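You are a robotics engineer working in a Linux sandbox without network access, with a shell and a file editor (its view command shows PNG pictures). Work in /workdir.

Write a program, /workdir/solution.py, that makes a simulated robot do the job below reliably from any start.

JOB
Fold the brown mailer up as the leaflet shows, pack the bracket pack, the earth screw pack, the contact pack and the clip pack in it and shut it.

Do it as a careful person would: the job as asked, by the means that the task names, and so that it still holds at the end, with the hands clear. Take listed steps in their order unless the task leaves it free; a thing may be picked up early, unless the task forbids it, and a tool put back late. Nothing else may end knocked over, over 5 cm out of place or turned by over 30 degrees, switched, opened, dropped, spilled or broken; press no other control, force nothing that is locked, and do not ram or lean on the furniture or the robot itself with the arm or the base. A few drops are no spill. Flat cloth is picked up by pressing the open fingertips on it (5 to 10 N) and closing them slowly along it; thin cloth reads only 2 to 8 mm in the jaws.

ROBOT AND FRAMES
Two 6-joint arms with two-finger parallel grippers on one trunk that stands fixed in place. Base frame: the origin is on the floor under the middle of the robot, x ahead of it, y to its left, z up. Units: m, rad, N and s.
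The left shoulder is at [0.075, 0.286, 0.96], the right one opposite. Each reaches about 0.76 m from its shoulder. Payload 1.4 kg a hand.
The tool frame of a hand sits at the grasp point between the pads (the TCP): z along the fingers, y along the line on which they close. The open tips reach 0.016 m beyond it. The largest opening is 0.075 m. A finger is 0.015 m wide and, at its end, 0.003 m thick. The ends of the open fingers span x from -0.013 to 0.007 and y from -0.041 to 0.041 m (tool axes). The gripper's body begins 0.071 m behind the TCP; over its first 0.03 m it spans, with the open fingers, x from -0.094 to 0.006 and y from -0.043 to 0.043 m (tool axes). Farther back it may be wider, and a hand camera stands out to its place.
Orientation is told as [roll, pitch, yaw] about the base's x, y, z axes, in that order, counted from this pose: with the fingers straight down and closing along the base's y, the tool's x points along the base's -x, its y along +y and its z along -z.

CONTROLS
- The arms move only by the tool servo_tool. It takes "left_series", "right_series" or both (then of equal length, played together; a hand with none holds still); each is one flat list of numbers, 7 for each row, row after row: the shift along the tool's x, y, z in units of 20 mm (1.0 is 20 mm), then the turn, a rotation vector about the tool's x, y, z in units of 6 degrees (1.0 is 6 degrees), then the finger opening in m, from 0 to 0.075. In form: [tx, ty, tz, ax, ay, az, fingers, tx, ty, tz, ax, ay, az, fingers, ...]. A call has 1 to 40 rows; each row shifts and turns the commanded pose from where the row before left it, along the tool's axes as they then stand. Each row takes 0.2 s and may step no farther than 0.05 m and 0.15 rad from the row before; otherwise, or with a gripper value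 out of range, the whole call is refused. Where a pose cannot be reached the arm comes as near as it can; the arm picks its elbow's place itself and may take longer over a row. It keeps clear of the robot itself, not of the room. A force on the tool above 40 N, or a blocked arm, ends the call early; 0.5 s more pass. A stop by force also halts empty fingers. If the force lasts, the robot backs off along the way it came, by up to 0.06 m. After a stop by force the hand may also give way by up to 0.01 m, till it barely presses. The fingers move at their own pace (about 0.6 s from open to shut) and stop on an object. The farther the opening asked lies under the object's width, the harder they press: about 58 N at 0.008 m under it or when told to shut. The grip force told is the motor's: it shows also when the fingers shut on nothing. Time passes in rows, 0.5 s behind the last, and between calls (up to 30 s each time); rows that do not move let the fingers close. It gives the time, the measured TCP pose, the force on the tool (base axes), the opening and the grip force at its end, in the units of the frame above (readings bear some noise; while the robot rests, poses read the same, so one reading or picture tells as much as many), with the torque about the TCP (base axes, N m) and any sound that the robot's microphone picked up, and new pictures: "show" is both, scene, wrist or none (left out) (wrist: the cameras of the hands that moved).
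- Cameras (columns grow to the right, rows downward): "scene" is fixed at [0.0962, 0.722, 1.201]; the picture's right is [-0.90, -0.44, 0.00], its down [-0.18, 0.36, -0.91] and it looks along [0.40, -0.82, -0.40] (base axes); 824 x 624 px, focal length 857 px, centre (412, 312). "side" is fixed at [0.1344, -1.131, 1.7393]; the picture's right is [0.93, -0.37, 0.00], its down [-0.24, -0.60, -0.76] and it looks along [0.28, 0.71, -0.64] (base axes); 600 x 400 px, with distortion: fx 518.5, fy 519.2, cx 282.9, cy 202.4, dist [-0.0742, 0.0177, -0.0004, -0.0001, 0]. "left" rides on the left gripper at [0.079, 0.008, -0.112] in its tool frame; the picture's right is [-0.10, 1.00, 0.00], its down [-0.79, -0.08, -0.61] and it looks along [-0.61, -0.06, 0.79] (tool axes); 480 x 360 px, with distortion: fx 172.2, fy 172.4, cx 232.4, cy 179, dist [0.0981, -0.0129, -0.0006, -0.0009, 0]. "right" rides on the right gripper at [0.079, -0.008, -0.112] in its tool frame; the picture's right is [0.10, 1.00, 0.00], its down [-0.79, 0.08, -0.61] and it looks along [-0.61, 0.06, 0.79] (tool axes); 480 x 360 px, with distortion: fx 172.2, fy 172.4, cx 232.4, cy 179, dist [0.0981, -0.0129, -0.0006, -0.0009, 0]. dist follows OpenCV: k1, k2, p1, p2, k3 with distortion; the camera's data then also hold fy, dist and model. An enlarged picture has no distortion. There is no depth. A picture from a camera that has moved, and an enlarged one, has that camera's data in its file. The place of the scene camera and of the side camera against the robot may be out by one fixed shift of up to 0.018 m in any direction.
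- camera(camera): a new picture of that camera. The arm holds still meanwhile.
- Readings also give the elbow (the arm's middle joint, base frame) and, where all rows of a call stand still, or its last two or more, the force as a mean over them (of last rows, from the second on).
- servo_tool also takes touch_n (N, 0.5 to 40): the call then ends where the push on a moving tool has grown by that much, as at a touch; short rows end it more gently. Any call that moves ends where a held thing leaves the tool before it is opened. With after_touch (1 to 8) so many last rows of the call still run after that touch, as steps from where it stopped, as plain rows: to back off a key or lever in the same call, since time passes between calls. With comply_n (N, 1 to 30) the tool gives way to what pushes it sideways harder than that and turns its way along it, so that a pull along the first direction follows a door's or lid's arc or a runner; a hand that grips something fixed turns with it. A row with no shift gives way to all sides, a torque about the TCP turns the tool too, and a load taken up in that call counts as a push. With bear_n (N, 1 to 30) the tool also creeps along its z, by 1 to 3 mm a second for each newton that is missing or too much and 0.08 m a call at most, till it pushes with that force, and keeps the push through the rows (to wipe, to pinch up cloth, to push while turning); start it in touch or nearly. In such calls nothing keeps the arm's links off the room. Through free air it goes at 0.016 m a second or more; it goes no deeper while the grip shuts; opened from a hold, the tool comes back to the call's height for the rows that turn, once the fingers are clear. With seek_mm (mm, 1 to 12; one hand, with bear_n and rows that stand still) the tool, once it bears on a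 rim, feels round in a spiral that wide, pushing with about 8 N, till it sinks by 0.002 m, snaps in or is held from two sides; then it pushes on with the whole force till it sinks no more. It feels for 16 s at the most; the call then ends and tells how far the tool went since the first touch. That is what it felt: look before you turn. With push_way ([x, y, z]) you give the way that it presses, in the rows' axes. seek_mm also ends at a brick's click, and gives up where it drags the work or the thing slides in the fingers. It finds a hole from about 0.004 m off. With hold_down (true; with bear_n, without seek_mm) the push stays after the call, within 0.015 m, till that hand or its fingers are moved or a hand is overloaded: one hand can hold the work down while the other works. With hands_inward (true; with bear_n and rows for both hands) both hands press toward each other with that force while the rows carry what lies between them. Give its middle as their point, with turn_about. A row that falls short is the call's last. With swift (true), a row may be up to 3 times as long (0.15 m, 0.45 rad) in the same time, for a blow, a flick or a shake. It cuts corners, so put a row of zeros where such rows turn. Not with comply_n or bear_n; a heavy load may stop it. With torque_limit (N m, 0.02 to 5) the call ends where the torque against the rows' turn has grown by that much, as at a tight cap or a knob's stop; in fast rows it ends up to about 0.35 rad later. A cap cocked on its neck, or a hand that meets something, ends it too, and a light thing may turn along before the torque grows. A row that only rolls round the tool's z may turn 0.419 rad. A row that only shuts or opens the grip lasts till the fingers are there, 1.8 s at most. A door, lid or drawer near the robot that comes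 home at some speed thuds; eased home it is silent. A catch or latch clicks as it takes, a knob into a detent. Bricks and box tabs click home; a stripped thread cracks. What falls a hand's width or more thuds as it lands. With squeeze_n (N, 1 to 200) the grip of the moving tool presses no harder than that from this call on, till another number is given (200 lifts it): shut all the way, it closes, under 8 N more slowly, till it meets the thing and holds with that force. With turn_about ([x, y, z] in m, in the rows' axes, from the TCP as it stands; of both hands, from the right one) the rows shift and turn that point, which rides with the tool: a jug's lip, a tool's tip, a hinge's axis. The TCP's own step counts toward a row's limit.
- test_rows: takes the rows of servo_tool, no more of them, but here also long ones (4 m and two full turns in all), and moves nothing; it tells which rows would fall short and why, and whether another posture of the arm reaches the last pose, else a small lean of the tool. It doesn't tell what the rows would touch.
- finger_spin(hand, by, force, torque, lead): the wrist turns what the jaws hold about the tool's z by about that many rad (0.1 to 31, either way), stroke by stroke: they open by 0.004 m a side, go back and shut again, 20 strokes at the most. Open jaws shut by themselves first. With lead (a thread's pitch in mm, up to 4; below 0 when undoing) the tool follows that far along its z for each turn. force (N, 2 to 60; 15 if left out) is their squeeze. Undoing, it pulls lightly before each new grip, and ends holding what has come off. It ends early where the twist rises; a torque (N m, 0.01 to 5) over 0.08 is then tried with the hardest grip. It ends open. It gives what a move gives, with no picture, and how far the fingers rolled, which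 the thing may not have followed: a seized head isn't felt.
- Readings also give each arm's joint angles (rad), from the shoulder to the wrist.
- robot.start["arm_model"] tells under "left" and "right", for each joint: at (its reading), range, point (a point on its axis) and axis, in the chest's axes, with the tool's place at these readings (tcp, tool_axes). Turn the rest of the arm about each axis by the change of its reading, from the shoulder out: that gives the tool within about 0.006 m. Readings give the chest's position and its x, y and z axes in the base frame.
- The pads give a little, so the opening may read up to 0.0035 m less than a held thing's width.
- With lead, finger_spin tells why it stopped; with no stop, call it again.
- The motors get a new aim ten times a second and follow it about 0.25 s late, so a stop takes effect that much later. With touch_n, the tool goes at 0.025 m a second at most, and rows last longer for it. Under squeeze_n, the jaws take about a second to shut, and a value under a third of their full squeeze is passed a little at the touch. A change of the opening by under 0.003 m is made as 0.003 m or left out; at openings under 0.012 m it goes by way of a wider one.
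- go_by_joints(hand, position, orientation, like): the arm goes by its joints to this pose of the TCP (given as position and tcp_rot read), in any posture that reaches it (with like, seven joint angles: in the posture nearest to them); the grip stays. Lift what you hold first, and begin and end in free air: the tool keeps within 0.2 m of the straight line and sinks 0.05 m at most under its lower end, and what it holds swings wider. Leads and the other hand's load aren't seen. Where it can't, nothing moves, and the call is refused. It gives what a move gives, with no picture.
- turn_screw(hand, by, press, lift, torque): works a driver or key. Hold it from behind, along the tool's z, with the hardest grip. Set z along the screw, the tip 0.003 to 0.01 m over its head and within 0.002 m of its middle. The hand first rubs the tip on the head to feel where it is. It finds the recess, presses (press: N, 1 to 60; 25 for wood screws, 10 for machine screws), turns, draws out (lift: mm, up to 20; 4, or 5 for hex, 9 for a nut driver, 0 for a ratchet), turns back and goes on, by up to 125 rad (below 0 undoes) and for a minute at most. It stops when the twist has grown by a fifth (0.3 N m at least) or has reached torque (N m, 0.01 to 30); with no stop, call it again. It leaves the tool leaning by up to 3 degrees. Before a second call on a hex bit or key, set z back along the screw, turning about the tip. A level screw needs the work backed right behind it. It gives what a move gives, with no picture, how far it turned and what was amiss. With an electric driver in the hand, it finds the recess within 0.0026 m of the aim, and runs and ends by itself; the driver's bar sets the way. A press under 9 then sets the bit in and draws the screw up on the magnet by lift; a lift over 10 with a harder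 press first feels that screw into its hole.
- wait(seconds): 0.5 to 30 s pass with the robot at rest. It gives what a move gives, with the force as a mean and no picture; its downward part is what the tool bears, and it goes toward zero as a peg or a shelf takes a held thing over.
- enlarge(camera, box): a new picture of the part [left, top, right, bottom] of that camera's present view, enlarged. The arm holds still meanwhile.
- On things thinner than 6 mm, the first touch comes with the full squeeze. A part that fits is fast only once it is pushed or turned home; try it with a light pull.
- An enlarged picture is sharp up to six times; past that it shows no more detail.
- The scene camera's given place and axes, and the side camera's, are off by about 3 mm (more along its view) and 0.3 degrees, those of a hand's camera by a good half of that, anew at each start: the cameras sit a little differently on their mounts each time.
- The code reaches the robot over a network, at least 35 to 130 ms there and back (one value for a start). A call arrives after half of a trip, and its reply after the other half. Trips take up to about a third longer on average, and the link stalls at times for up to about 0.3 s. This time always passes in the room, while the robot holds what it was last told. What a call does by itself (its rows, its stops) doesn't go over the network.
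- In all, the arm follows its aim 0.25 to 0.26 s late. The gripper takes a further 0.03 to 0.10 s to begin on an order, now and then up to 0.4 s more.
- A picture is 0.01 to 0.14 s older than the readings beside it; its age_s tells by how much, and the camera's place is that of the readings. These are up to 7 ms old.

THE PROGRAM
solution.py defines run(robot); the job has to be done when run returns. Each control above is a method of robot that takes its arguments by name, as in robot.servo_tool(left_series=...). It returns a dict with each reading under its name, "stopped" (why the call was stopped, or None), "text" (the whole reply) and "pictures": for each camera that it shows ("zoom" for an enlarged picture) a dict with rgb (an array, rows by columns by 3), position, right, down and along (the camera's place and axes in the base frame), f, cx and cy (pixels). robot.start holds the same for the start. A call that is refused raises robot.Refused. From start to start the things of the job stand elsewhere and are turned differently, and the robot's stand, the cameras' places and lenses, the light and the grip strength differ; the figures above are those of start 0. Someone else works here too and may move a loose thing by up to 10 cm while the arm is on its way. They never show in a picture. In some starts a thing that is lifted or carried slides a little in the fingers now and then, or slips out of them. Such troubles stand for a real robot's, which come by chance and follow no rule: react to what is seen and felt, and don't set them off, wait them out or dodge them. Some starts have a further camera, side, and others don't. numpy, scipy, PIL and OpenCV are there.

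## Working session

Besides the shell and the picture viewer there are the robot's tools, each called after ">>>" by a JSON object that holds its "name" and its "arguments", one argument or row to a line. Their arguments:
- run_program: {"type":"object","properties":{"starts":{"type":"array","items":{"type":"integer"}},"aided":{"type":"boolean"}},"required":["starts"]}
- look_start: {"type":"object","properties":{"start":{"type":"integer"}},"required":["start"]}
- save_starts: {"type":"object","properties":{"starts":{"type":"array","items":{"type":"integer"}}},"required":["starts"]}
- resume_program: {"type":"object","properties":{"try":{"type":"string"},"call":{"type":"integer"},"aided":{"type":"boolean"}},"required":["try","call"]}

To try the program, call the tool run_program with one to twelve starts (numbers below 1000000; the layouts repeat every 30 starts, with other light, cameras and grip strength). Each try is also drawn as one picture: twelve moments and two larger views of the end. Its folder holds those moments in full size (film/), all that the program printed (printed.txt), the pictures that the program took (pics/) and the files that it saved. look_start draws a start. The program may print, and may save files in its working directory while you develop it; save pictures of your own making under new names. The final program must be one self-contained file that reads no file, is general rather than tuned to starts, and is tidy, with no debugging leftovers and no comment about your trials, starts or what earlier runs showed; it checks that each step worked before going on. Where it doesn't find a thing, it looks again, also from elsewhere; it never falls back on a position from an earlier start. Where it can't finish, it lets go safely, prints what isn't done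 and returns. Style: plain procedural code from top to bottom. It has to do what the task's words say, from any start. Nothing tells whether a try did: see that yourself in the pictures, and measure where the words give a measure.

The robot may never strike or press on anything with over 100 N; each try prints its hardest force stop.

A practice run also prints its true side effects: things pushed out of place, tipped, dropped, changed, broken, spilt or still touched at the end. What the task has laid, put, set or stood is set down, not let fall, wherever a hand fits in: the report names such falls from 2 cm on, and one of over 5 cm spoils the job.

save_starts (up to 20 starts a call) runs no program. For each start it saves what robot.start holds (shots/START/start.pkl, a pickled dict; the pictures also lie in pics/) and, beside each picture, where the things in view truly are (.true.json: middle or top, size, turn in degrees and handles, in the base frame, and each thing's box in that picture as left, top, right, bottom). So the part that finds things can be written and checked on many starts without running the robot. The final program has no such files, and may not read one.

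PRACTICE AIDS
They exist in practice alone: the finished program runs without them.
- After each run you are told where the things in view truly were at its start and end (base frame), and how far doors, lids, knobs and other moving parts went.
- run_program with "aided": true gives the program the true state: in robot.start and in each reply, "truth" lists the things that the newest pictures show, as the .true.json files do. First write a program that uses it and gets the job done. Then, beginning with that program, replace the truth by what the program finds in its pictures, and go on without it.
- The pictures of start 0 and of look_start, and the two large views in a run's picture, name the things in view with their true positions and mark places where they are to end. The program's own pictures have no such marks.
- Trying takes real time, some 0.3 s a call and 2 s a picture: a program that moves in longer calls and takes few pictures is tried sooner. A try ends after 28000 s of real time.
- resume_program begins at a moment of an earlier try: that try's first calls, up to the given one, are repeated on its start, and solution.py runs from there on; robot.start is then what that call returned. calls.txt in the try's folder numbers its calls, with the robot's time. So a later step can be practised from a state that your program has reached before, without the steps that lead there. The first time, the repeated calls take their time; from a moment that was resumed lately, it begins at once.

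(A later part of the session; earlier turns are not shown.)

```bash
cd /workdir; cat src/a_model.py src/c_move.py
```

```text
import cv2
import numpy as np
from scipy.spatial.transform import Rotation

HANDS = ('left', 'right')
SIDE = {'left': 1, 'right': -1}
OTHER = {'left': 'right', 'right': 'left'}
DOWN = np.diag([-1.0, 1.0, -1.0])
TABLE = 0.740
OPEN = 0.075
G = {}
ARM = {}


# ---------------------------------------------------------------- geometry

def expr(v):
    return cv2.Rodrigues(np.asarray(v, float))[0]


def logr(R):
    return Rotation.from_matrix(R).as_rotvec()


def rx(deg):
    return expr([np.radians(deg), 0, 0])


def ry(deg):
    return expr([0, np.radians(deg), 0])


def rz(deg):
    return expr([0, 0, np.radians(deg)])


def square(M):
    u, _, v = np.linalg.svd(np.array(M, float).T)
    return u @ v


# ---------------------------------------------------------------- the mailer
# Box frame, in mm: origin under the middle of the base, x towards the lid, y to the left.

def rect(x0, x1, y0, y1):
    return [(x0, y0), (x1, y0), (x1, y1), (x0, y1)]


def die_cut():
    """Each panel of the flat blank: parent, point and axis of its crease, outline."""
    tuck = [(244.2, 87), (282, 87), (293, 84), (301, 76), (304, 65)]
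    cut = {'base': (None, (0, 0), (0, 0, 1), rect(-61.5, 61.5, -103.2, 103.2)),
           'front wall': ('base', (-61.5, 0), (0, 1, 0), rect(-124.6, -61.5, -100, 100)),
           'back wall': ('base', (61.5, 0), (0, -1, 0), rect(61.5, 124.6, -100, 100)),
           'lid': ('back wall', (124.6, 0), (0, -1, 0), rect(124.6, 244.2, -92.3, 92.3)),
           'tuck flap': ('lid', (244.2, 0), (0, -1, 0), tuck + [(x, -y) for x, y in tuck[::-1]])}
    ear = [(65.5, 100), (122.8, 100), (121, 134), (107.5, 156.8), (69, 156.8), (65.5, 153)]
    wing = [(127, 92.2), (131, 106), (141, 120), (158, 133.5), (180, 146), (220.5, 146), (238.5, 92.2)]
    for h, g in SIDE.items():
        for name, parent, y0, outline in (
                ('front ear', 'front wall', 100, [(-x, y) for x, y in ear]),
                ('back ear', 'back wall', 100, ear),
                ('outer wall', 'base', 103.2, rect(-63.5, 63.5, 103.2, 166.3)),
                ('wall top', h + ' outer wall', 166.3, rect(-59.5, 59.5, 166.3, 173)),
                ('inner wall', h + ' wall top', 173, [(-59.5, 173), (59.5, 173), (56, 233.5), (-56, 233.5)]),
                ('lid wing', 'lid', 92.2, wing)):
            cut[h + ' ' + name] = (parent, (0, g * y0), (g, 0, 0), [(x, g * y) for x, y in outline])
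    return cut


PANELS = die_cut()

# The estimate X (covariance G['cov']): the base's x, y and yaw, the angle of each crease, and for each
# arm its joint offsets, its shift, its camera's mount and the slack left at its latest picture.
BOX = [0, 1, 2]
CREASE = {name: 2 + i for i, name in enumerate(PANELS) if i}
FIRST = {h: 19 + 21 * i for i, h in enumerate(HANDS)}
ARM_SIGMA = np.repeat([0.035, 0.035, 0.012, 0.0012, 0.003, 0.0006, 0.002], 3)
X = np.zeros(61)


def frames(x):
    """For each panel the rotation and shift that take its flat mid-plane (m) to the base frame."""
    out = {'base': (expr([0, 0, x[2]]), np.array([x[0], x[1], TABLE + 0.0015]))}
    for name, i in CREASE.items():
        parent, point, axis, _ = PANELS[name]
        R, t = out[parent]
        Q, c = expr(np.multiply(axis, x[i])), np.array([*point, 0]) / 1000
        out[name] = R @ Q, t + R @ (c - Q @ c)
    return out


def angle(name):
    return np.degrees(X[CREASE[name]])


def box_axes():
    return expr([0, 0, X[2]])


def to_world(xyz):
    return np.array([X[0], X[1], TABLE]) + box_axes() @ xyz / 1000


def to_box(p):
    return (p - [X[0], X[1], TABLE]) @ box_axes() * 1000


# ---------------------------------------------------------------- the arms

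JOINTS = [0, 1, 3, 4, 5, 6]
STIFFNESS = np.array([80, 80, 80, 10, 10, 10.0])
LAG = np.array([8, 27, 16, 24, 21, 15]) * 1e-3
PLAY = np.array([3, 2, 1, 3, 2.5, 3]) * 1e-3


def load_arms(start):
    chest = np.array(start['chest position'])
    for h in HANDS:
        m = start['arm_model'][h]
        axis = np.array(m['axis'])[JOINTS]
        ARM[h] = dict(at=np.array(m['at'])[JOINTS], range=np.array(m['range'])[JOINTS],
                      point=np.array(m['point'])[JOINTS] + chest, tcp=np.array(m['tcp']) + chest,
                      axis=axis / np.linalg.norm(axis, axis=1)[:, None], R=square(m['tool_axes']))


def fk(h, q, more=False):
    """Tool pose at these joint angles; with more, also the Jacobian and the joints' places."""
    a = ARM[h]
    R, t, axes, points = np.eye(3), np.zeros(3), [], []
    for w, c, d in zip(a['axis'], a['point'], q - a['at']):
        axes.append(R @ w)
        points.append(R @ c + t)
        Q = expr(w * d)
        R, t = R @ Q, t + R @ (c - Q @ c)
    p = R @ a['tcp'] + t
    if not more:
        return p, R @ a['R']
    axes, points = np.array(axes), np.array(points)
    return p, R @ a['R'], np.vstack([np.cross(axes, p - points).T, axes.T]), points


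def ik(h, p, R, q, spare=0.0):
    """Joint angles near q for a tool pose, keeping spare rad off the joints' ends, and how far they fall short."""
    low, high = ARM[h]['range'].T + spare * np.array([[1, 1, 5, 1, 1, 1], [-1] * 6])
    q = np.clip(q, low, high)
    for _ in range(60):
        p0, R0, J, _ = fk(h, q, True)
        e = np.r_[p - p0, 0.1 * logr(R @ R0.T)]
        J[3:] *= 0.1
        pull = J.T @ e
        J[:, ((q <= low) & (pull < 0)) | ((q >= high) & (pull > 0))] = 0
        d = np.linalg.solve(J.T @ J + (1e-6 + 0.01 * e @ e) * np.eye(6), J.T @ e)
        q = np.clip(q + d / max(1, np.abs(d).max() / 0.3), low, high)
        if np.abs(d).max() < 2e-5:
            break
    return q, np.linalg.norm(e)


def read(h):
    r = G['last']
    return np.array(r[h + '_position'], float), Rotation.from_euler('xyz', r[h + '_tcp_rot']).as_matrix() @ DOWN


def motor(h):
    return ik(h, *read(h), np.array(G['last'][h + '_joint angles'])[JOINTS])[0]


def true_pose(h, q, x=X):
    """Where the tool really is at these motor angles."""
    e = x[FIRST[h]:]
    p, R = fk(h, q + e[:6] - PLAY * ARM[h]['way'])
    return p + e[6:9] + e[15:18], expr(e[18:21]) @ R


def motor_for(h, p, R, q):
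    e = X[FIRST[h]:]
    slack = e[:6] - PLAY * ARM[h]['way']
    q, short = ik(h, p - e[6:9] - e[15:18], expr(-e[18:21]) @ R, q + slack, 0.07)
    return q - slack, short


def where(h):
    return true_pose(h, motor(h))


def aim(h):
    return true_pose(h, ARM[h]['q'])


def call(name, **args):
    reply = getattr(G['robot'], name)(**args)
    G['last'].update(reply)
    return reply


def begin(robot):
    G.update(robot=robot, last=dict(robot.start))
    load_arms(robot.start)
    X[:] = 0
    G['cov'] = np.diag(np.r_[0.02, 0.02, 0.05, [0.003] * 16, ARM_SIGMA, ARM_SIGMA] ** 2)
    for h, a in ARM.items():
        a.update(cmd=read(h), q=motor(h), way=np.zeros(6), bias=np.zeros(6), lag=LAG, load=np.zeros(6), push=np.zeros(4),
                 w=min(OPEN, robot.start[h + '_gripper_width']))


# ---------------------------------------------------------------- moving
# A waypoint is (position, rotation, opening, push). The push is a force (N, base axes) at a fingertip,
# followed by that tip's place across the tool; it is made by aiming the soft joints beyond the pose.

NO_PUSH = np.zeros(4)


def between(a, b, n):
    turn = logr(a[1].T @ b[1])
    return [(a[0] + (b[0] - a[0]) * i / n, a[1] @ expr(turn * i / n)) for i in range(1, n + 1)]


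def steps_between(a, b, step, turn):
    return int(np.ceil(max(np.linalg.norm(b[0] - a[0]) / step, np.linalg.norm(logr(a[1].T @ b[1])) / turn, 1)))


def send(commands, **options):
    """Plays each hand's list of commanded (position, rotation, opening). Tells whether it ran to its end."""
    rows, poses = {h: [] for h in commands}, {h: [ARM[h]['cmd']] for h in commands}
    for i in range(max(map(len, commands.values()))):
        goal = {h: c[min(i, len(c) - 1)] for h, c in commands.items()}
        n = max(steps_between(poses[h][-1], goal[h], 0.048, 0.145) for h in commands)
        for h in commands:
            for p, R in between(poses[h][-1], goal[h], n):
                p0, R0 = poses[h][-1]
                rows[h].append([*((p - p0) @ R0 / 0.02), *(logr(R0.T @ R) / np.radians(6)), goal[h][2]])
                poses[h].append((p, R))
    for i in range(0, len(rows[h]), 40):
        reply = call('servo_tool', **{h + '_series': np.ravel(rows[h][i:i + 40]).tolist() for h in commands}, **options)
        if reply['stopped'] or 'out of reach' in reply['text'] or 'short by' in reply['text']:
            G['stop'] = reply['text']
            for h in commands:
                a = ARM[h]
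                a.update(q=motor(h), load=np.zeros(6), push=NO_PUSH)
                a['cmd'] = fk(h, a['q'] + a['lag'] * a['way'] + a['bias'])
            return False
        for h in commands:
            ARM[h]['cmd'] = poses[h][i:i + 41][-1]
    return True


def command(h):
    """The pose to ask for, so that the arm gets to its aim against its friction and pushes as wanted."""
    a = ARM[h]
    _, R, J, _ = fk(h, a['q'], True)
    force = a['push'][:3]
    torque = J.T @ np.r_[force, np.cross(R @ (-0.002, a['push'][3], 0.016), force)]
    return (*fk(h, a['q'] + a['lag'] * a['way'] + a['bias'] + a['load'] + torque / STIFFNESS), a['w'])


def plan(h, waypoints, step, turn, unload=False):
    a = ARM[h]
    path, last = [], (*aim(h), a['w'], a['push'])
    for b in waypoints:
        n = max(steps_between(last, b, step, turn), int(np.ceil(np.linalg.norm(b[3] - last[3]) / 4)))
        path += [(p, R, b[2], last[3] + (b[3] - last[3]) * (i + 1) / n) for i, (p, R) in enumerate(between(last, b, n))]
        last = b
    commands, load = [], a['load']
    for i, (p, R, w, push) in enumerate(path):
        q, short = motor_for(h, p, R, a['q'])
        G['short'] = max(G.get('short', 0), short)
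        a.update(way=np.clip(a['way'] + (q - a['q']) / 0.003, -1, 1), q=q, w=w, push=push)
        if unload:
            a['load'] = load * (1 - (i + 1) / len(path))
        commands.append(command(h))
    return commands


def go(h, *waypoints, step=0.03, turn=0.13, unload=False, still=0, **options):
    commands = plan(h, waypoints, step, turn, unload)
    return send({h: commands + commands[-1:] * still}, **options)


def go_both(waypoints, step=0.03, turn=0.13, **options):
    return send({h: plan(h, w, step, turn) for h, w in waypoints.items()}, **options)


def learn(h):
    """Learns from where the tool has come to rest, in free air, how far each joint trails its command."""
    a = ARM[h]
    error = np.clip(a['q'] - motor(h), -0.015, 0.015) * (np.abs(a['way']) > 0.9)
    a['bias'] = np.clip(a['bias'] + 0.3 * error, -0.025, 0.025)
    a['lag'] = np.clip(a['lag'] + 0.3 * error * a['way'], 0.3 * LAG, 1.7 * LAG)


def reach(h, *waypoints, step=0.03, tolerance=1.0):
    """Goes through free air and eases in at the last waypoint, to within tolerance (m) if it can."""
    a = ARM[h]
    commands = plan(h, waypoints, step, 0.13)
    before = commands[-2] if len(commands) > 1 else a['cmd']
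    ease = between(before, commands[-1], 10)
    if not send({h: commands[:-1] + [(*ease[i], a['w']) for i in (5, 8, 9, 9)]}):
        return False
    learn(h)
    for _ in range(4):
        if np.linalg.norm(where(h)[0] - aim(h)[0]) < tolerance:
            break
        error = a['q'] - motor(h)
        a['way'] = np.where(np.abs(error) > 0.003, np.sign(error), a['way'])
        send({h: [command(h)] * 2})
        learn(h)
    return True


def follow(h, waypoints, limit=6, step=0.015):
    """Goes from waypoint to waypoint against a load, adding up to limit newtons to keep to them."""
    a = ARM[h]
    for waypoint in waypoints:
        if not go(h, waypoint, step=step):
            return False
        load = a['load'] + 0.8 * (a['q'] - motor(h))
        J = fk(h, a['q'], True)[2][:3]
        force = np.linalg.norm(np.linalg.solve(J / STIFFNESS @ J.T, J @ load))
        a['load'] = load * min(1, limit / (force + 1e-6))
        note('follow', h)
    return True


def lean(h, roll, pitch, yaw):
    """A tool rotation told in the box frame for the left hand; the right hand's is its mirror image."""
    return box_axes() @ rx(SIDE[h] * roll) @ ry(pitch) @ rz(SIDE[h] * yaw) @ DOWN


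def pitched(h, pitch, roll, yaw):
    """Like lean, but the hand is rolled sideways first and then pitched."""
    return box_axes() @ ry(pitch) @ rx(SIDE[h] * roll) @ rz(SIDE[h] * yaw) @ DOWN


def tip(h, finger, w):
    return np.array([-0.002, SIDE[h] * finger * (w / 2 + 0.0015), 0.015])


def spot(h, xyz, turn, w=0.0, finger=0, push=(0, 0, 0)):
    """The waypoint that puts a fingertip (finger 1 or -1; 0 is midway) at xyz, mirrored for the right hand."""
    mirror = np.array([1, SIDE[h], 1])
    R = turn if np.ndim(turn) == 2 else lean(h, *turn)
    t = tip(h, finger, w)
    corner = 0.004 * abs(R[2, 0]) + 0.0015 * abs(R[2, 1])
    return to_world(mirror * xyz) + (0, 0, corner) - R @ t, R, w, np.r_[box_axes() @ (mirror * push), t[1]]


def tip_place(h, finger=0):
    p, R = where(h)
    return to_box(p + R @ tip(h, finger, G['last'][h + '_gripper_width'])) * (1, SIDE[h], 1)


def press(h, xy, turn, w=0.0, force=22, above=80):
    """Holds the card down on the table."""
    reach(h, spot(h, (*xy, above), turn, w), spot(h, (*xy, 14), turn, w), tolerance=0.003)
    go(h, spot(h, (*xy, 1), turn, w), step=0.004)
    ARM[h]['q'] = motor(h)
    go(h, (*aim(h), w, np.array([0, 0, -force, 0])))


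def let_go(h, back=0.06, up=0.0):
    (p, R), w = aim(h), ARM[h]['w']
    go(h, (p, R, w, NO_PUSH), (p + (0, 0, 0.012), R, w, NO_PUSH), (p - back * R[:, 2] + (0, 0, 0.012 + up), R, w, NO_PUSH))


def parked(h):
    return np.array([0.3, SIDE[h] * 0.36, 0.98]), DOWN, OPEN, NO_PUSH
```

```bash
cd /workdir; cat src/b_see.py src/d_fold.py
```

```text
# ---------------------------------------------------------------- seeing

FINGER = [[(x, y, z) for x in (-9, 6) for y in (-2, 6) for z in (17,)] + [(x, y, -12) for x in (-30, 7) for y in (-2, 12)],
          [(x, y, -12) for x in (-30, 7) for y in (-2, 12)] + [(x, y, -47) for x in (-60, 8) for y in (-2, 27)],
          [(x, y, -47) for x in (-60, 8) for y in (-2, 27)] + [(x, y, -72) for x in (-96, 8) for y in (-40, 32)]]


def project(view, points):
    """Pixels of points given in the camera's own axes."""
    return points[..., :2] / np.maximum(points[..., 2:], 0.005) * view['f'] + view['centre']


def fill(mask, pixels):
    hull = cv2.convexHull(np.clip(pixels, -4000, 4000).astype(np.float32))
    cv2.fillConvexPoly(mask, np.round(hull * 4).astype(np.int32), 1, shift=2)


def sample(image, pixels):
    flat = pixels.reshape(-1, pixels.shape[-2], 2).astype(np.float32)
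    return cv2.remap(image, flat[..., 0], flat[..., 1], cv2.INTER_LINEAR).reshape(pixels.shape[:-1])


def camera_pose(view, x):
    h = view['hand']
    if h is None:
        return view['place']
    p, R = true_pose(h, view['q'], x)
    e = x[FIRST[h]:]
    return p + R @ (view['mount'][0] + e[9:12]), R @ view['mount'][1] @ expr(e[12:15])


def robot_mask(view):
    """The pixels that the robot's own hands and forearms may cover."""
    mask = np.zeros(view['rgb'].shape[:2], np.uint8)
    c, C = camera_pose(view, X)
    ball = np.array([(x, y, z) for x in (-1, 0, 1) for y in (-1, 0, 1) for z in (-1, 0, 1) if x or y or z])
    ball = ball / np.linalg.norm(ball, axis=1)[:, None]
    for h in HANDS:
        q = motor(h)
        p, R = true_pose(h, q)
        half = 500 * G['last'][h + '_gripper_width']
        parts = [p + np.add(piece, (0, half, 0)) * (1, g, 1) / 1000 @ R.T for piece in FINGER for g in (1, -1)]
        parts.append(p + np.array([(x, y, z) for x in (-96, 10) for y in (-50, 50) for z in (-70, -112)]) / 1000 @ R.T)
        if h != view['hand']:
            joints = fk(h, q, True)[3]
            wrist, lens = p + R @ (-0.044, 0, -0.17), p + R @ (0.086, 0, -0.12)
            for a, b, r in ((wrist, lens, 0.03), (wrist, joints[3], 0.07), (joints[3], joints[2], 0.06), (joints[2], joints[1], 0.06)):
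                parts.append(np.vstack([a + r * ball, b + r * ball]))
        for part in parts:
            inside = (part - c) @ C
            if (inside[:, 2] > 0.005).sum() > 2:
                fill(mask, project(view, inside[inside[:, 2] > 0.005]))
    return cv2.dilate(mask, np.ones((5, 5), np.uint8)) > 0


def make_view(pic, h):
    """A picture without distortion or colour cast, with a map of what is card (+1) and what is not (-1)."""
    f, centre = np.array([pic['f'], pic.get('fy') or pic['f']]), np.array([pic['cx'], pic['cy']]) - 0.5
    rgb = pic['rgb'].astype(np.float32)
    if pic.get('dist') is not None:
        rgb = cv2.undistort(rgb, np.array([[f[0], 0, centre[0]], [0, f[1], centre[1]], [0, 0, 1]]), np.array(pic['dist']))
    some = rgb[::3, ::3].reshape(-1, 3)
    total = some.sum(1) + 1
    warmth = (some[:, 0] - some[:, 2]) / total
    white = (total > np.percentile(total, 55)) & (some.max(1) < 250)
    white &= warmth < np.percentile(warmth[white], 8) + 0.04
    rgb /= np.median(some[white], 0)
    place = np.array(pic['position'], float), square([pic['right'], pic['down'], pic['along']])
    view = dict(rgb=rgb, f=f, centre=centre, hand=h, place=place)
    if h:
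        p, R = read(h)
        view.update(q=motor(h), mount=((place[0] - p) @ R, R.T @ place[1]))
    smooth = cv2.GaussianBlur(rgb, (0, 0), 0.8)
    light = smooth.mean(2)
    warmth = (smooth[..., 0] - smooth[..., 2]) / (light + 0.05)
    card = np.clip((warmth - 0.25) / 0.1, -1, 1)
    view['hidden'] = robot_mask(view)
    card[(light < 0.12) | (warmth > 1.15) | (view['hidden'] & (card < 0.9))] = 0
    view.update(card=card, brown=rgb[..., 0] - rgb[..., 2], light=np.log(light + 0.05))
    return view


def outline_points():
    """Points along the cut edges and creases: panel number, place, tangent and outward normal (m)."""
    rows = []
    for k, (_, _, _, outline) in enumerate(PANELS.values()):
        corners = np.array(outline, float)
        for a, b in zip(corners, np.roll(corners, -1, 0)):
            length = np.linalg.norm(b - a)
            t = (b - a) / length
            n = np.array([t[1], -t[0]])
            n *= np.sign(n @ (a - corners.mean(0)))
            count = int(length / 5) if length > 9 else 0
            rows += [(k, *(a + t * (2 + (length - 4) * (i + 0.5) / count)) / 1000, 0, *t, 0, *n, 0) for i in range(count)]
    rows = np.array(rows)
    return rows[:, 0].astype(int), rows[:, 1:4], rows[:, 4:7], rows[:, 7:]


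EDGE_PANEL, EDGE_POINT, EDGE_ALONG, EDGE_OUT = outline_points()
SLABS = [np.array([(x, y, z) for x, y in p[3] for z in (-1.5, 1.5)]) / 1000 for p in PANELS.values()]


def panels_in(view, x):
    """Rotation and shift of each panel in the camera's axes."""
    c, C = camera_pose(view, x)
    poses = frames(x).values()
    return np.array([C.T @ R for R, _ in poses]), np.array([(t - c) @ C for _, t in poses])


def silhouette(view, x):
    mask = np.zeros(view['card'].shape, np.uint8)
    for slab, R, t in zip(SLABS, *panels_in(view, x)):
        points = slab @ R.T + t
        if points[:, 2].max() > 0.02:
            fill(mask, project(view, points))
    return mask


def edge_pixels(view, x, panel, points):
    R, t = panels_in(view, x)
    inside = np.einsum('nij,nj->ni', R[panel], points) + t[panel]
    return project(view, inside), inside[:, 2]


def find_edges(view, x, reach):
    """Where the mailer's silhouette is seen, within reach pixels of where x puts it."""
    R, t = panels_in(view, x)
    facing = -np.sign((R[:, :, 2] * t).sum(1))
    points = EDGE_POINT + np.outer(facing[EDGE_PANEL], (0, 0, 0.0015))
    uv, depth = edge_pixels(view, x, EDGE_PANEL, points)
    along, out = (edge_pixels(view, x, EDGE_PANEL, points + 0.001 * d)[0] - uv for d in (EDGE_ALONG, EDGE_OUT))
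    normal = along[:, ::-1] * (1, -1) / (np.linalg.norm(along, axis=1)[:, None] + 1e-9)
    normal *= np.sign((normal * out).sum(1))[:, None]
    steps = np.arange(-reach - 4, reach + 4.1, 0.5)
    line = uv[:, None] + steps[:, None] * normal[:, None]
    model = sample(silhouette(view, x).astype(np.float32), uv[:, None] + np.array([-2, 4, 7])[:, None] * normal[:, None])
    expected = (depth > 0.03) & (model[:, 0] > 0.5) & (model[:, 1:].max(1) < 0.5)
    card, brown = sample(view['card'], line), sample(view['brown'], line)
    span = max(6, reach)
    sums = np.cumsum(np.pad(card, ((0, 0), (span + 1, span))), 1)
    n = len(steps)
    split = (2 * sums[:, span:span + n] - sums[:, :n] - sums[:, 2 * span:2 * span + n]) / (2 * span)
    i = np.arange(len(uv))
    j = 8 + (split - 0.1 * (steps / reach) ** 2)[:, 8:-8].argmax(1)
    near = j[:, None] + np.arange(-6, 4)
    drop = brown[i[:, None], near - 2] - brown[i[:, None], near + 2]
    weight = np.maximum(drop - 0.5 * drop.max(1)[:, None], 0) + 1e-9
    offset = (steps[near] * weight).sum(1) / weight.sum(1)
    clear = sample(view['hidden'].astype(np.float32), line)[i[:, None], j[:, None] + np.arange(-2, 8)].max(1) < 0.5
    found = expected & clear & (split[i, j] > 0.6)
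    expected &= np.abs(card[:, n // 2 - 8:n // 2 + 9]).mean(1) > 0.6
    return EDGE_PANEL[found], points[found], normal[found], (uv + offset[:, None] * normal)[found], expected.sum()


def fit(view, x, reaches):
    """Refines x on the silhouette. Gives x, its covariance and the share of the visible outline that it explains."""
    h = view['hand']
    free = list(range(19)) + list(range(FIRST[h], FIRST[h] + 21))
    prior = np.linalg.inv(G['cov'])
    x = x.copy()
    for reach in reaches:
        panel, points, normal, target, expected = find_edges(view, x, reach)
        if len(panel) < 12:
            return x, G['cov'], 0
        miss = ((edge_pixels(view, x, panel, points)[0] - target) * normal).sum(1)
        J = np.zeros((len(miss), len(x)))
        for k in free:
            nudged = x.copy()
            nudged[k] += 1e-5
            J[:, k] = (((edge_pixels(view, nudged, panel, points)[0] - target) * normal).sum(1) - miss) / 1e-5
        step = np.zeros(len(x))
        for scale in (1.0, 0.5, 0.3, 0.3):
            weight = 1 / (1 + ((miss + J @ step) / (scale * reach)) ** 2) ** 2 / (0.4 * reach) ** 2
            H = prior + J.T @ (J * weight[:, None])
            step = np.linalg.solve(H, prior @ (X - x) - J.T @ (weight * miss))
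        x += step
    return x, np.linalg.inv(H), (np.abs(miss + J @ step) < 1.5).sum() / max(expected, len(miss))


def forget(indices, sigma, value=None):
    """Drops what is known of these parts of the estimate."""
    G['cov'][indices, :] = G['cov'][:, indices] = 0
    G['cov'][indices, indices] = np.square(sigma)
    if value is not None:
        X[indices] = value


def disturb(mm, deg):
    G['cov'][BOX, BOX] += np.square([mm / 1000, mm / 1000, np.radians(deg)])


def expect(name, deg, sigma):
    forget([CREASE[name]], np.radians(sigma), np.radians(deg))


def overlap(view, x):
    return float(view['card'][silhouette(view, x) > 0].sum())


def study(view):
    """Updates the estimate from one wrist picture; tells whether the picture fits it."""
    slack = list(range(FIRST[view['hand']] + 15, FIRST[view['hand']] + 21))
    forget(slack, ARM_SIGMA[15:], 0)
    x, cov, share = fit(view, X, (30, 22, 15, 10, 6, 4, 3, 3))
    G['share'] = share
    if share < 0.5:
        return False
    X[:], G['cov'] = x, cov
    return True


def look(h):
    return study(make_view(call('camera', camera=h)['pictures'][h], h))


# ---------------------------------------------------------------- folding

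def opening(h):
    return min(OPEN, G['last'][h + '_gripper_width'])


def cos(deg):
    return np.cos(np.radians(deg))


def sin(deg):
    return np.sin(np.radians(deg))


def pinch_fold(h, start, crease, outward, turn, outer, most, goal, length=63.0):
    """One fingertip holds the card down inside a crease while the other finger, beyond the flap's edge, folds it over.

    The flap stands at start degrees; crease is a point on its crease and outward the way it pointed when flat. The hand
    rolls by most degrees and closes until the flap sticks or gets to goal degrees. Gives the angle that it got to."""
    gap = min(45, 70 - length * cos(start) - 1.5 * sin(start))
    first = np.interp(start, (0, 10, 40), (-3, -1, 3))
    axis = np.cross(box_axes() @ (outward[0], SIDE[h] * outward[1], 0), (0, 0, 1))

    def rolled(deg, z, w, force=0, asked=None):
        anchor = np.subtract(crease, np.multiply(outward, gap + 1.5))
        p, R, _, push = spot(h, (*anchor, z), expr(axis * np.radians(deg)) @ lean(h, *turn), w, -outer, (0, 0, -force))
        return p, R, w if asked is None else asked, push * (1, 1, 1, 0.7 if deg < -2 else 1)

    def width(fold, deg):
        radius = length if fold - deg < 90 else gap * sin(deg) / sin(fold - deg)
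        return (gap * cos(deg) + radius * cos(fold - deg) + 1.5) / 1000

    height = length * sin(start)
    reach(h, rolled(first, height + 60, OPEN), rolled(first, height + 22, OPEN))
    look(h)
    reach(h, rolled(first, height + 11, OPEN), step=0.01, tolerance=0.002)
    note('above', h, -outer)
    go(h, rolled(first, 3, OPEN), step=0.008 if height > 10 else 0.003)
    go(h, rolled(first, 3, OPEN, 16))
    note('down', h, -outer)
    flat = start < 8
    go(h, rolled(first, 3, 0.072, 20, 0.045 if flat else 0.06), still=5, squeeze_n=16 if flat else 11)
    note('squeeze', h, -outer)
    deg, least = first, max(0.006, width(goal, most))
    for _ in range(14):
        w, was = opening(h), deg
        if w < least + 0.002 or (start < 15 and w < 0.05):
            break
        deg = min(most, deg + 9)
        ran = go(h, rolled(deg, 3, w - 0.002, 22, max(least, w - 0.008)), turn=0.05, step=0.006)
        note('%.0f' % deg, h, -outer)
        if not ran or (was == most and opening(h) > w - 0.0025):
            break
    w = opening(h)
    call('wait', seconds=3)
    folds = np.arange(deg, 175)
    got = folds[np.argmin([abs(width(fold, deg) - w) for fold in folds])] if deg > 10 and w < 0.05 else deg + 8
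    go(h, rolled(deg, 3, w, 12), *[rolled(deg, 3, v, 10) for v in np.arange(w + 0.005, OPEN, 0.005)], rolled(deg, 3, OPEN, 10),
       squeeze_n=200)
    note('open', h, -outer)
    p, R, _, _ = rolled(deg * 0.6, 3, OPEN)
    go(h, rolled(deg * 0.6, 3, OPEN, 10), (p, R, OPEN, NO_PUSH), (p - 0.08 * R[:, 2], R, OPEN, NO_PUSH))
    reach(h, rolled(5, 90, OPEN))
    note('done', h, -outer)
    return got


def fold_front_wall(h='left'):
    for _ in range(10):
        start = angle('front wall')
        if start > 79:
            return True
        got = pinch_fold(h, start, (-61.5, 65), (-1, 0), (-22, 0, -90), -1, 40 if start > 40 else 44, 141)
        expect('front wall', max(start, 0.57 * (got - 9)), 12)
        for name in ('left front ear', 'right front ear'):
            expect(name, 0, 1 + 4 * (got > 125))
        disturb(3, 1)
        look(h)
    return False


def arc(hinge, sign, deg, radius, out):
    """The x and z of a point out mm behind a flap that stands at deg on a crease across x."""
    return hinge + sign * (radius * cos(deg) + out * sin(deg)), 1.5 + radius * sin(deg) - out * cos(deg)


def on_front_wall(h, z, w, lift=0.0, deg=None):
    """The waypoint that has the standing front wall between the fingers."""
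    deg, (y, roll) = deg or angle('front wall'), G['hold']
    x, z = arc(-61.5, -1, deg, z, 0)
    return spot(h, (x, y, z + lift), pitched(h, deg - 90, roll, -90), w)


def leave_front_wall(h):
    go(h, on_front_wall(h, 18, 0.03), still=2, squeeze_n=200)
    go(h, on_front_wall(h, 110, 0.03))


def take_front_wall(h, y=0.0, roll=-5):
    G['hold'] = y, roll
    reach(h, on_front_wall(h, 130, 0.04), on_front_wall(h, 80, 0.04))
    reach(h, on_front_wall(h, 18, 0.04), step=0.015, tolerance=0.002)
    go(h, on_front_wall(h, 18, 0), still=5, squeeze_n=35)
    note('grip', h)
    return 0.0005 < opening(h) < 0.008


def carry(h, x, y, yaw):
    """Slides the mailer, held by its front wall, to this place."""
    start, goal = X[BOX], np.array([x, y, np.radians(yaw)])
    path = []
    for share in np.linspace(0, 1, 7):
        X[BOX] = start + share * (goal - start)
        path.append(on_front_wall(h, 18, 0, 2))
    go(h, *path, step=0.015)
    disturb(3, 2)


def tipped(waypoint, deg):
    """The waypoint carried along when the blank is tipped up on the ends of its right flaps."""
    p, R, w, push = waypoint
    foot, Q = to_world((56, -233, 0)), expr(box_axes() @ (0.883, 0.469, 0) * np.radians(deg))
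    return foot + Q @ (p - foot), Q @ R, w, push


def fold_back_wall(h='left', tilt=32, gap=0.024):
    o = OTHER[h]

    def fork(deg, y=62, w=gap):
        roll = np.interp(deg, (5, 25, 60, 90), (-90, -80, -80, -90))
        x, z = arc(61.5, 1, deg, 195, 0)
        psi = np.interp(deg, (30, 60, 90, 120, 145), (3, -12, -38, -50, -52))
        R = box_axes() @ ry(-np.interp(deg, (0, 100, 154), (0, 100, 126))) @ rz(SIDE[h] * psi) @ rx(SIDE[h] * roll) @ DOWN
        return spot(h, (x, y, z), R, w)

    held = on_front_wall(o, 18, 0, 2)
    go(o, *[tipped(held, tilt * i / 4) for i in range(1, 5)], step=0.02)
    note('tilt', o)
    reach(h, spot(h, (230, 230, 260), (-45, -20, 0), OPEN), tipped(fork(0, 170, OPEN), tilt), tipped(fork(0, 120, OPEN), tilt))
    note('beside', h)
    go(h, tipped(fork(0, 62, OPEN), tilt), step=0.015)
    note('in', h)
    go(h, tipped(fork(1), tilt), still=2)
    note('fork', h)
    mark('fork')
    shares = np.linspace(0.1, 1, 10)
    go_both({o: [tipped(held, tilt * (1 - s)) for s in shares], h: [tipped(fork(1 + 27 * s), tilt * (1 - s)) for s in shares]})
    note('level', h)
    leave_front_wall(o)
    note('free', h)
    turn = (-25, -20, -90)
    go(o, spot(o, (-12, -25, 100), turn), spot(o, (8, -25, 40), turn))
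    go(o, spot(o, (8, -25, 14), turn), step=0.008)
    press(o, (8, -25), turn, force=16, above=14)
    note('hold', o)
    for degs in ((40, 55), (70, 82, 92)):
        go(h, *[fork(deg) for deg in degs], step=0.025)
        note(degs[-1], h)
    go(h, *[fork(deg) for deg in (80, 65, 50)], step=0.025)
    mark('half')
    let_go(o, 0.1)
    turn = (0, -15, 0)
    go(o, spot(o, (-30, 203, 130), turn, 0.048))
    note('moved', o)
    press(o, (-30, 203), turn, 0.048, above=100)
    note('hold', o)
    for degs in ((70, 90), (105, 120), (135, 146, 154)):
        go(h, *[fork(deg) for deg in degs], step=0.025)
        note(degs[-1], h)
    call('wait', seconds=5)
    go(h, *[fork(deg) for deg in range(142, 81, -12)], fork(82, 62, OPEN), step=0.025)
    note('back', h)
    let_go(h, 0.1)
    go(h, parked(h))
    note('done', h)
    let_go(o, 0.1)


def flatten_back_wall(h, goal=157):
    """The shut fingers reach behind the back wall and press it far past upright, so that it springs back to upright."""
    start = angle('back wall')

    def at(deg, out=5.0, y=65.0, force=0.0):
        x, z = arc(61.5, 1, deg, np.interp(deg, (70, 130), (78, 58)), out)
        turn = [np.interp(deg, (75, 130), ends) for ends in ((30, 22), (-42, -18), (-25, 5))]
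        return spot(h, (x, y, z), pitched(h, *turn), 0.0, 0, force * np.array([-sin(deg), 0, cos(deg)]))

    reach(h, spot(h, (110, 210, 170), (-42, 15, -25)), at(start, 35, 150), at(start, 25))
    note('behind', h)
    go(h, *[at(deg, force=np.interp(deg, (80, 130), (1, 3.5))) for deg in np.arange(start, goal - 15, 10)], step=0.012)
    note('push', h)
    follow(h, [at(goal - 8, force=4), at(goal, force=5), at(goal, force=5)], limit=5)
    call('wait', seconds=5)
    go(h, *[at(deg, 8) for deg in np.arange(goal - 8, 86, -10)], at(85, 25), at(85, 35, 150), step=0.015, unload=True)
    go(h, spot(h, (110, 210, 170), (-42, 15, -25)))
    note('done', h)


def raise_back_wall(h, goal=94):
    """The shut fingers reach behind the lid's wing and push the back wall upright."""
    start, lid = angle('back wall'), angle('lid')

    def at(deg, out, y=122.0):
        x, z = arc(61.5, 1, deg + 0.55 * lid, 138, out)
        return spot(h, (x, y, z), box_axes() @ rz(20 * SIDE[h]) @ rx(-58 * SIDE[h]) @ DOWN)

    reach(h, spot(h, (60, 230, 170), (-40, -10, 0)), at(start, 45, 190))
    go(h, at(start, 45), *[at(deg, 14) for deg in np.linspace(start, goal, 5)], step=0.02)
    note('push', h)
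    go(h, at(78, 14), at(78, 35), at(78, 35, 190), spot(h, (60, 230, 170), (-40, -10, 0)), step=0.02)
    note('done', h)


def sweep_ear(h, end, goal):
    """The shut fingers push an ear round its crease to goal degrees, while the other hand holds the mailer."""
    s = 1 if end == 'back' else -1
    wall, start = angle(end + ' wall'), angle(f'{h} {end} ear')

    def at(deg, out=6.0, up=0.0, force=0.0):
        fold = wall - (np.interp(deg, (0, 60, 150), (0, 0, 10)) if s > 0 else 0) * force / 0.8
        inward, side = np.array([-s * sin(fold), 0, cos(fold)]), np.array([0, 1.0, 0])
        x, z = arc(61.5 * s, s, fold, 24 if s > 0 else 32, 0)
        normal = sin(deg) * side - cos(deg) * inward
        point = (x, 100, z + up) + 40 * (cos(deg) * side + sin(deg) * inward) + out * normal
        if s > 0:
            R = pitched(h, np.interp(deg, (0, 50, 120), (-10, -28, -40)), np.interp(deg, (45, 120), (-48, -20)), 35)
        else:
            R = pitched(h, np.interp(deg, (60, 150), (-20, -8)), -15, 0)
        return spot(h, point, R, 0.0, 0, -force * normal)

    first = at(start, 22, 6)
    way = box_axes() @ ((0.008, SIDE[h] * 0.045, 0.012) if s > 0 and start < 45 else (0, 0, 0.07))
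    reach(h, (first[0] + way + (0, 0, 0.08), *first[1:]), (first[0] + way, *first[1:]), first)
    note('behind', h)
    degs = np.r_[np.arange(start, goal - 25, 12), goal - 20]
    for part in np.array_split(degs, 3):
        go(h, *[at(deg, force=0.8) for deg in part], step=0.012)
        note('%.0f' % part[-1], h)
    follow(h, [at(goal - 8, force=0.8), at(goal, force=0.8), at(goal, force=0.8)], limit=2)
    call('wait', seconds=3)
    go(h, *[at(deg, 10) for deg in np.arange(goal - 15, 70, -15)], at(75, 25), at(75, 25, 40), step=0.015, unload=True)
    note('done', h)
    let_go(h, 0.06)


def rolled_about(h, waypoint, y, deg):
    """The waypoint carried along when hand h's side of the mailer is raised by deg about the line at y."""
    p, R, w, push = waypoint
    foot, Q = to_world((0, SIDE[h] * y, 0)), expr(box_axes()[:, 0] * np.radians(SIDE[h] * deg))
    return foot + Q @ (p - foot), Q @ R, w, push


def roll_side(h, first, x=-12):
    o = OTHER[h]

    def finger(y, z, roll, w=0.0, push=(0, 0, 0)):
        return spot(h, (x, y, z), pitched(h, np.interp(roll, (-50, -20), (-18, -30)), roll, 0), w, -1, push)

    def outer(deg):
        force = 1.2 * np.array([0, -sin(deg), cos(deg)])
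        off = np.interp(deg, (20, 45), (12, 4))
        radius = np.interp(deg, (45, 80), (108, 100))
        return finger(103.2 + radius * cos(deg) + off * sin(deg), 1.5 + radius * sin(deg) - off * cos(deg), -50, np.interp(deg, (60, 90), (0, 0.06)), force)

    def inner(deg):
        radius = np.interp(deg, (90, 130, 180, 181, 225, 260), (34, 35, 42, 35.5, 41, 46))
        y, z = (103.2 if deg <= 180 else 96.5) + radius * cos(deg) + 3 * sin(deg), 64.6 + radius * sin(deg) - 3 * cos(deg)
        low = np.interp(deg, (90, 135, 180, 225, 260), (55, 50, 42, 24, 16))
        wide = np.interp(deg, (90, 135, 225, 260), (142, 116, 116, 112)) - y
        force = np.interp(deg, (90, 110, 240), (1.2, 3.2, 2.5)) * np.array([0, -sin(deg), cos(deg)])
        drag = np.interp(deg, (120, 150, 220, 250), (0, 1, 1, 0)) * 1.5 * np.array([0, cos(deg), sin(deg)])
        return finger(y, z, -np.degrees(np.arctan2(z - low, wide)), min(OPEN, np.hypot(z - low, wide) / 1000 - 0.003), force + drag)

    held = on_front_wall(o, 18, 0)
    pivot, tilt = (-236, 8) if first else (-105, 12)
    go(o, rolled_about(h, on_front_wall(o, 18, 0, 2), pivot, tilt), step=0.015)
    note('tilt', o)
    reach(h, finger(290, 120, -50), finger(275, 25, -50))
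    go(h, finger(208, 18, -50), step=0.015)
    note('under', h)
    go_both({h: [outer(20), outer(28)], o: [held, (*held[:3], np.array([0, 0, -12, 0]))]}, step=0.012)
    note('level', h)
    for degs in ((40, 52, 64), (76, 88)):
        go(h, *[outer(deg) for deg in degs], step=0.015)
        note(degs[-1], h, -1)
        if degs[0] == 40:
            go(o, (*on_front_wall(o, 18, 0, deg=87)[:3], np.array([0, 0, -12, 0])))
    for degs in ((100, 112, 124), (136, 148, 160), (170, 180), (192, 204, 215), (226, 237), (248,)):
        go(h, *[inner(deg) for deg in degs], step=0.008, squeeze_n=20)
        note(degs[-1], h, -1)

    def astride(y, z, roll, w):
        return spot(h, (x, y, z), pitched(h, -30, roll, 0), w)

    G['clicks'] = 0
    go(h, astride(93, 14, 0, 0.028), astride(95, 16, 8, 0.024), step=0.006)
    for w in (0.018, 0.012, 0):
        go(h, astride(99.8 - 400 * w, 18, 8, w), still=2, squeeze_n=60)
        note('pinch', h)
    go(h, astride(99.8, 18, 0, 0), still=2)
    home = opening(h) < 0.0125
    go(h, astride(99.8, 18, 0, 0.03), still=2, squeeze_n=200)
    go(h, astride(99.8, 90, 0, 0.03))
    note('open', h)
    turn = pitched(h, -20, 0, 0)
    reach(h, spot(h, (x, 98.5, 76), turn, 0.0), tolerance=0.002)
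    go(h, spot(h, (x, 98.5, 66), turn, 0.0), spot(h, (x, 98.5, 66), turn, 0.0, 0, (0, 0, -14)), step=0.005)
    note('top', h)
    let_go(h, 0.06)
    go(o, held)
    return home
```

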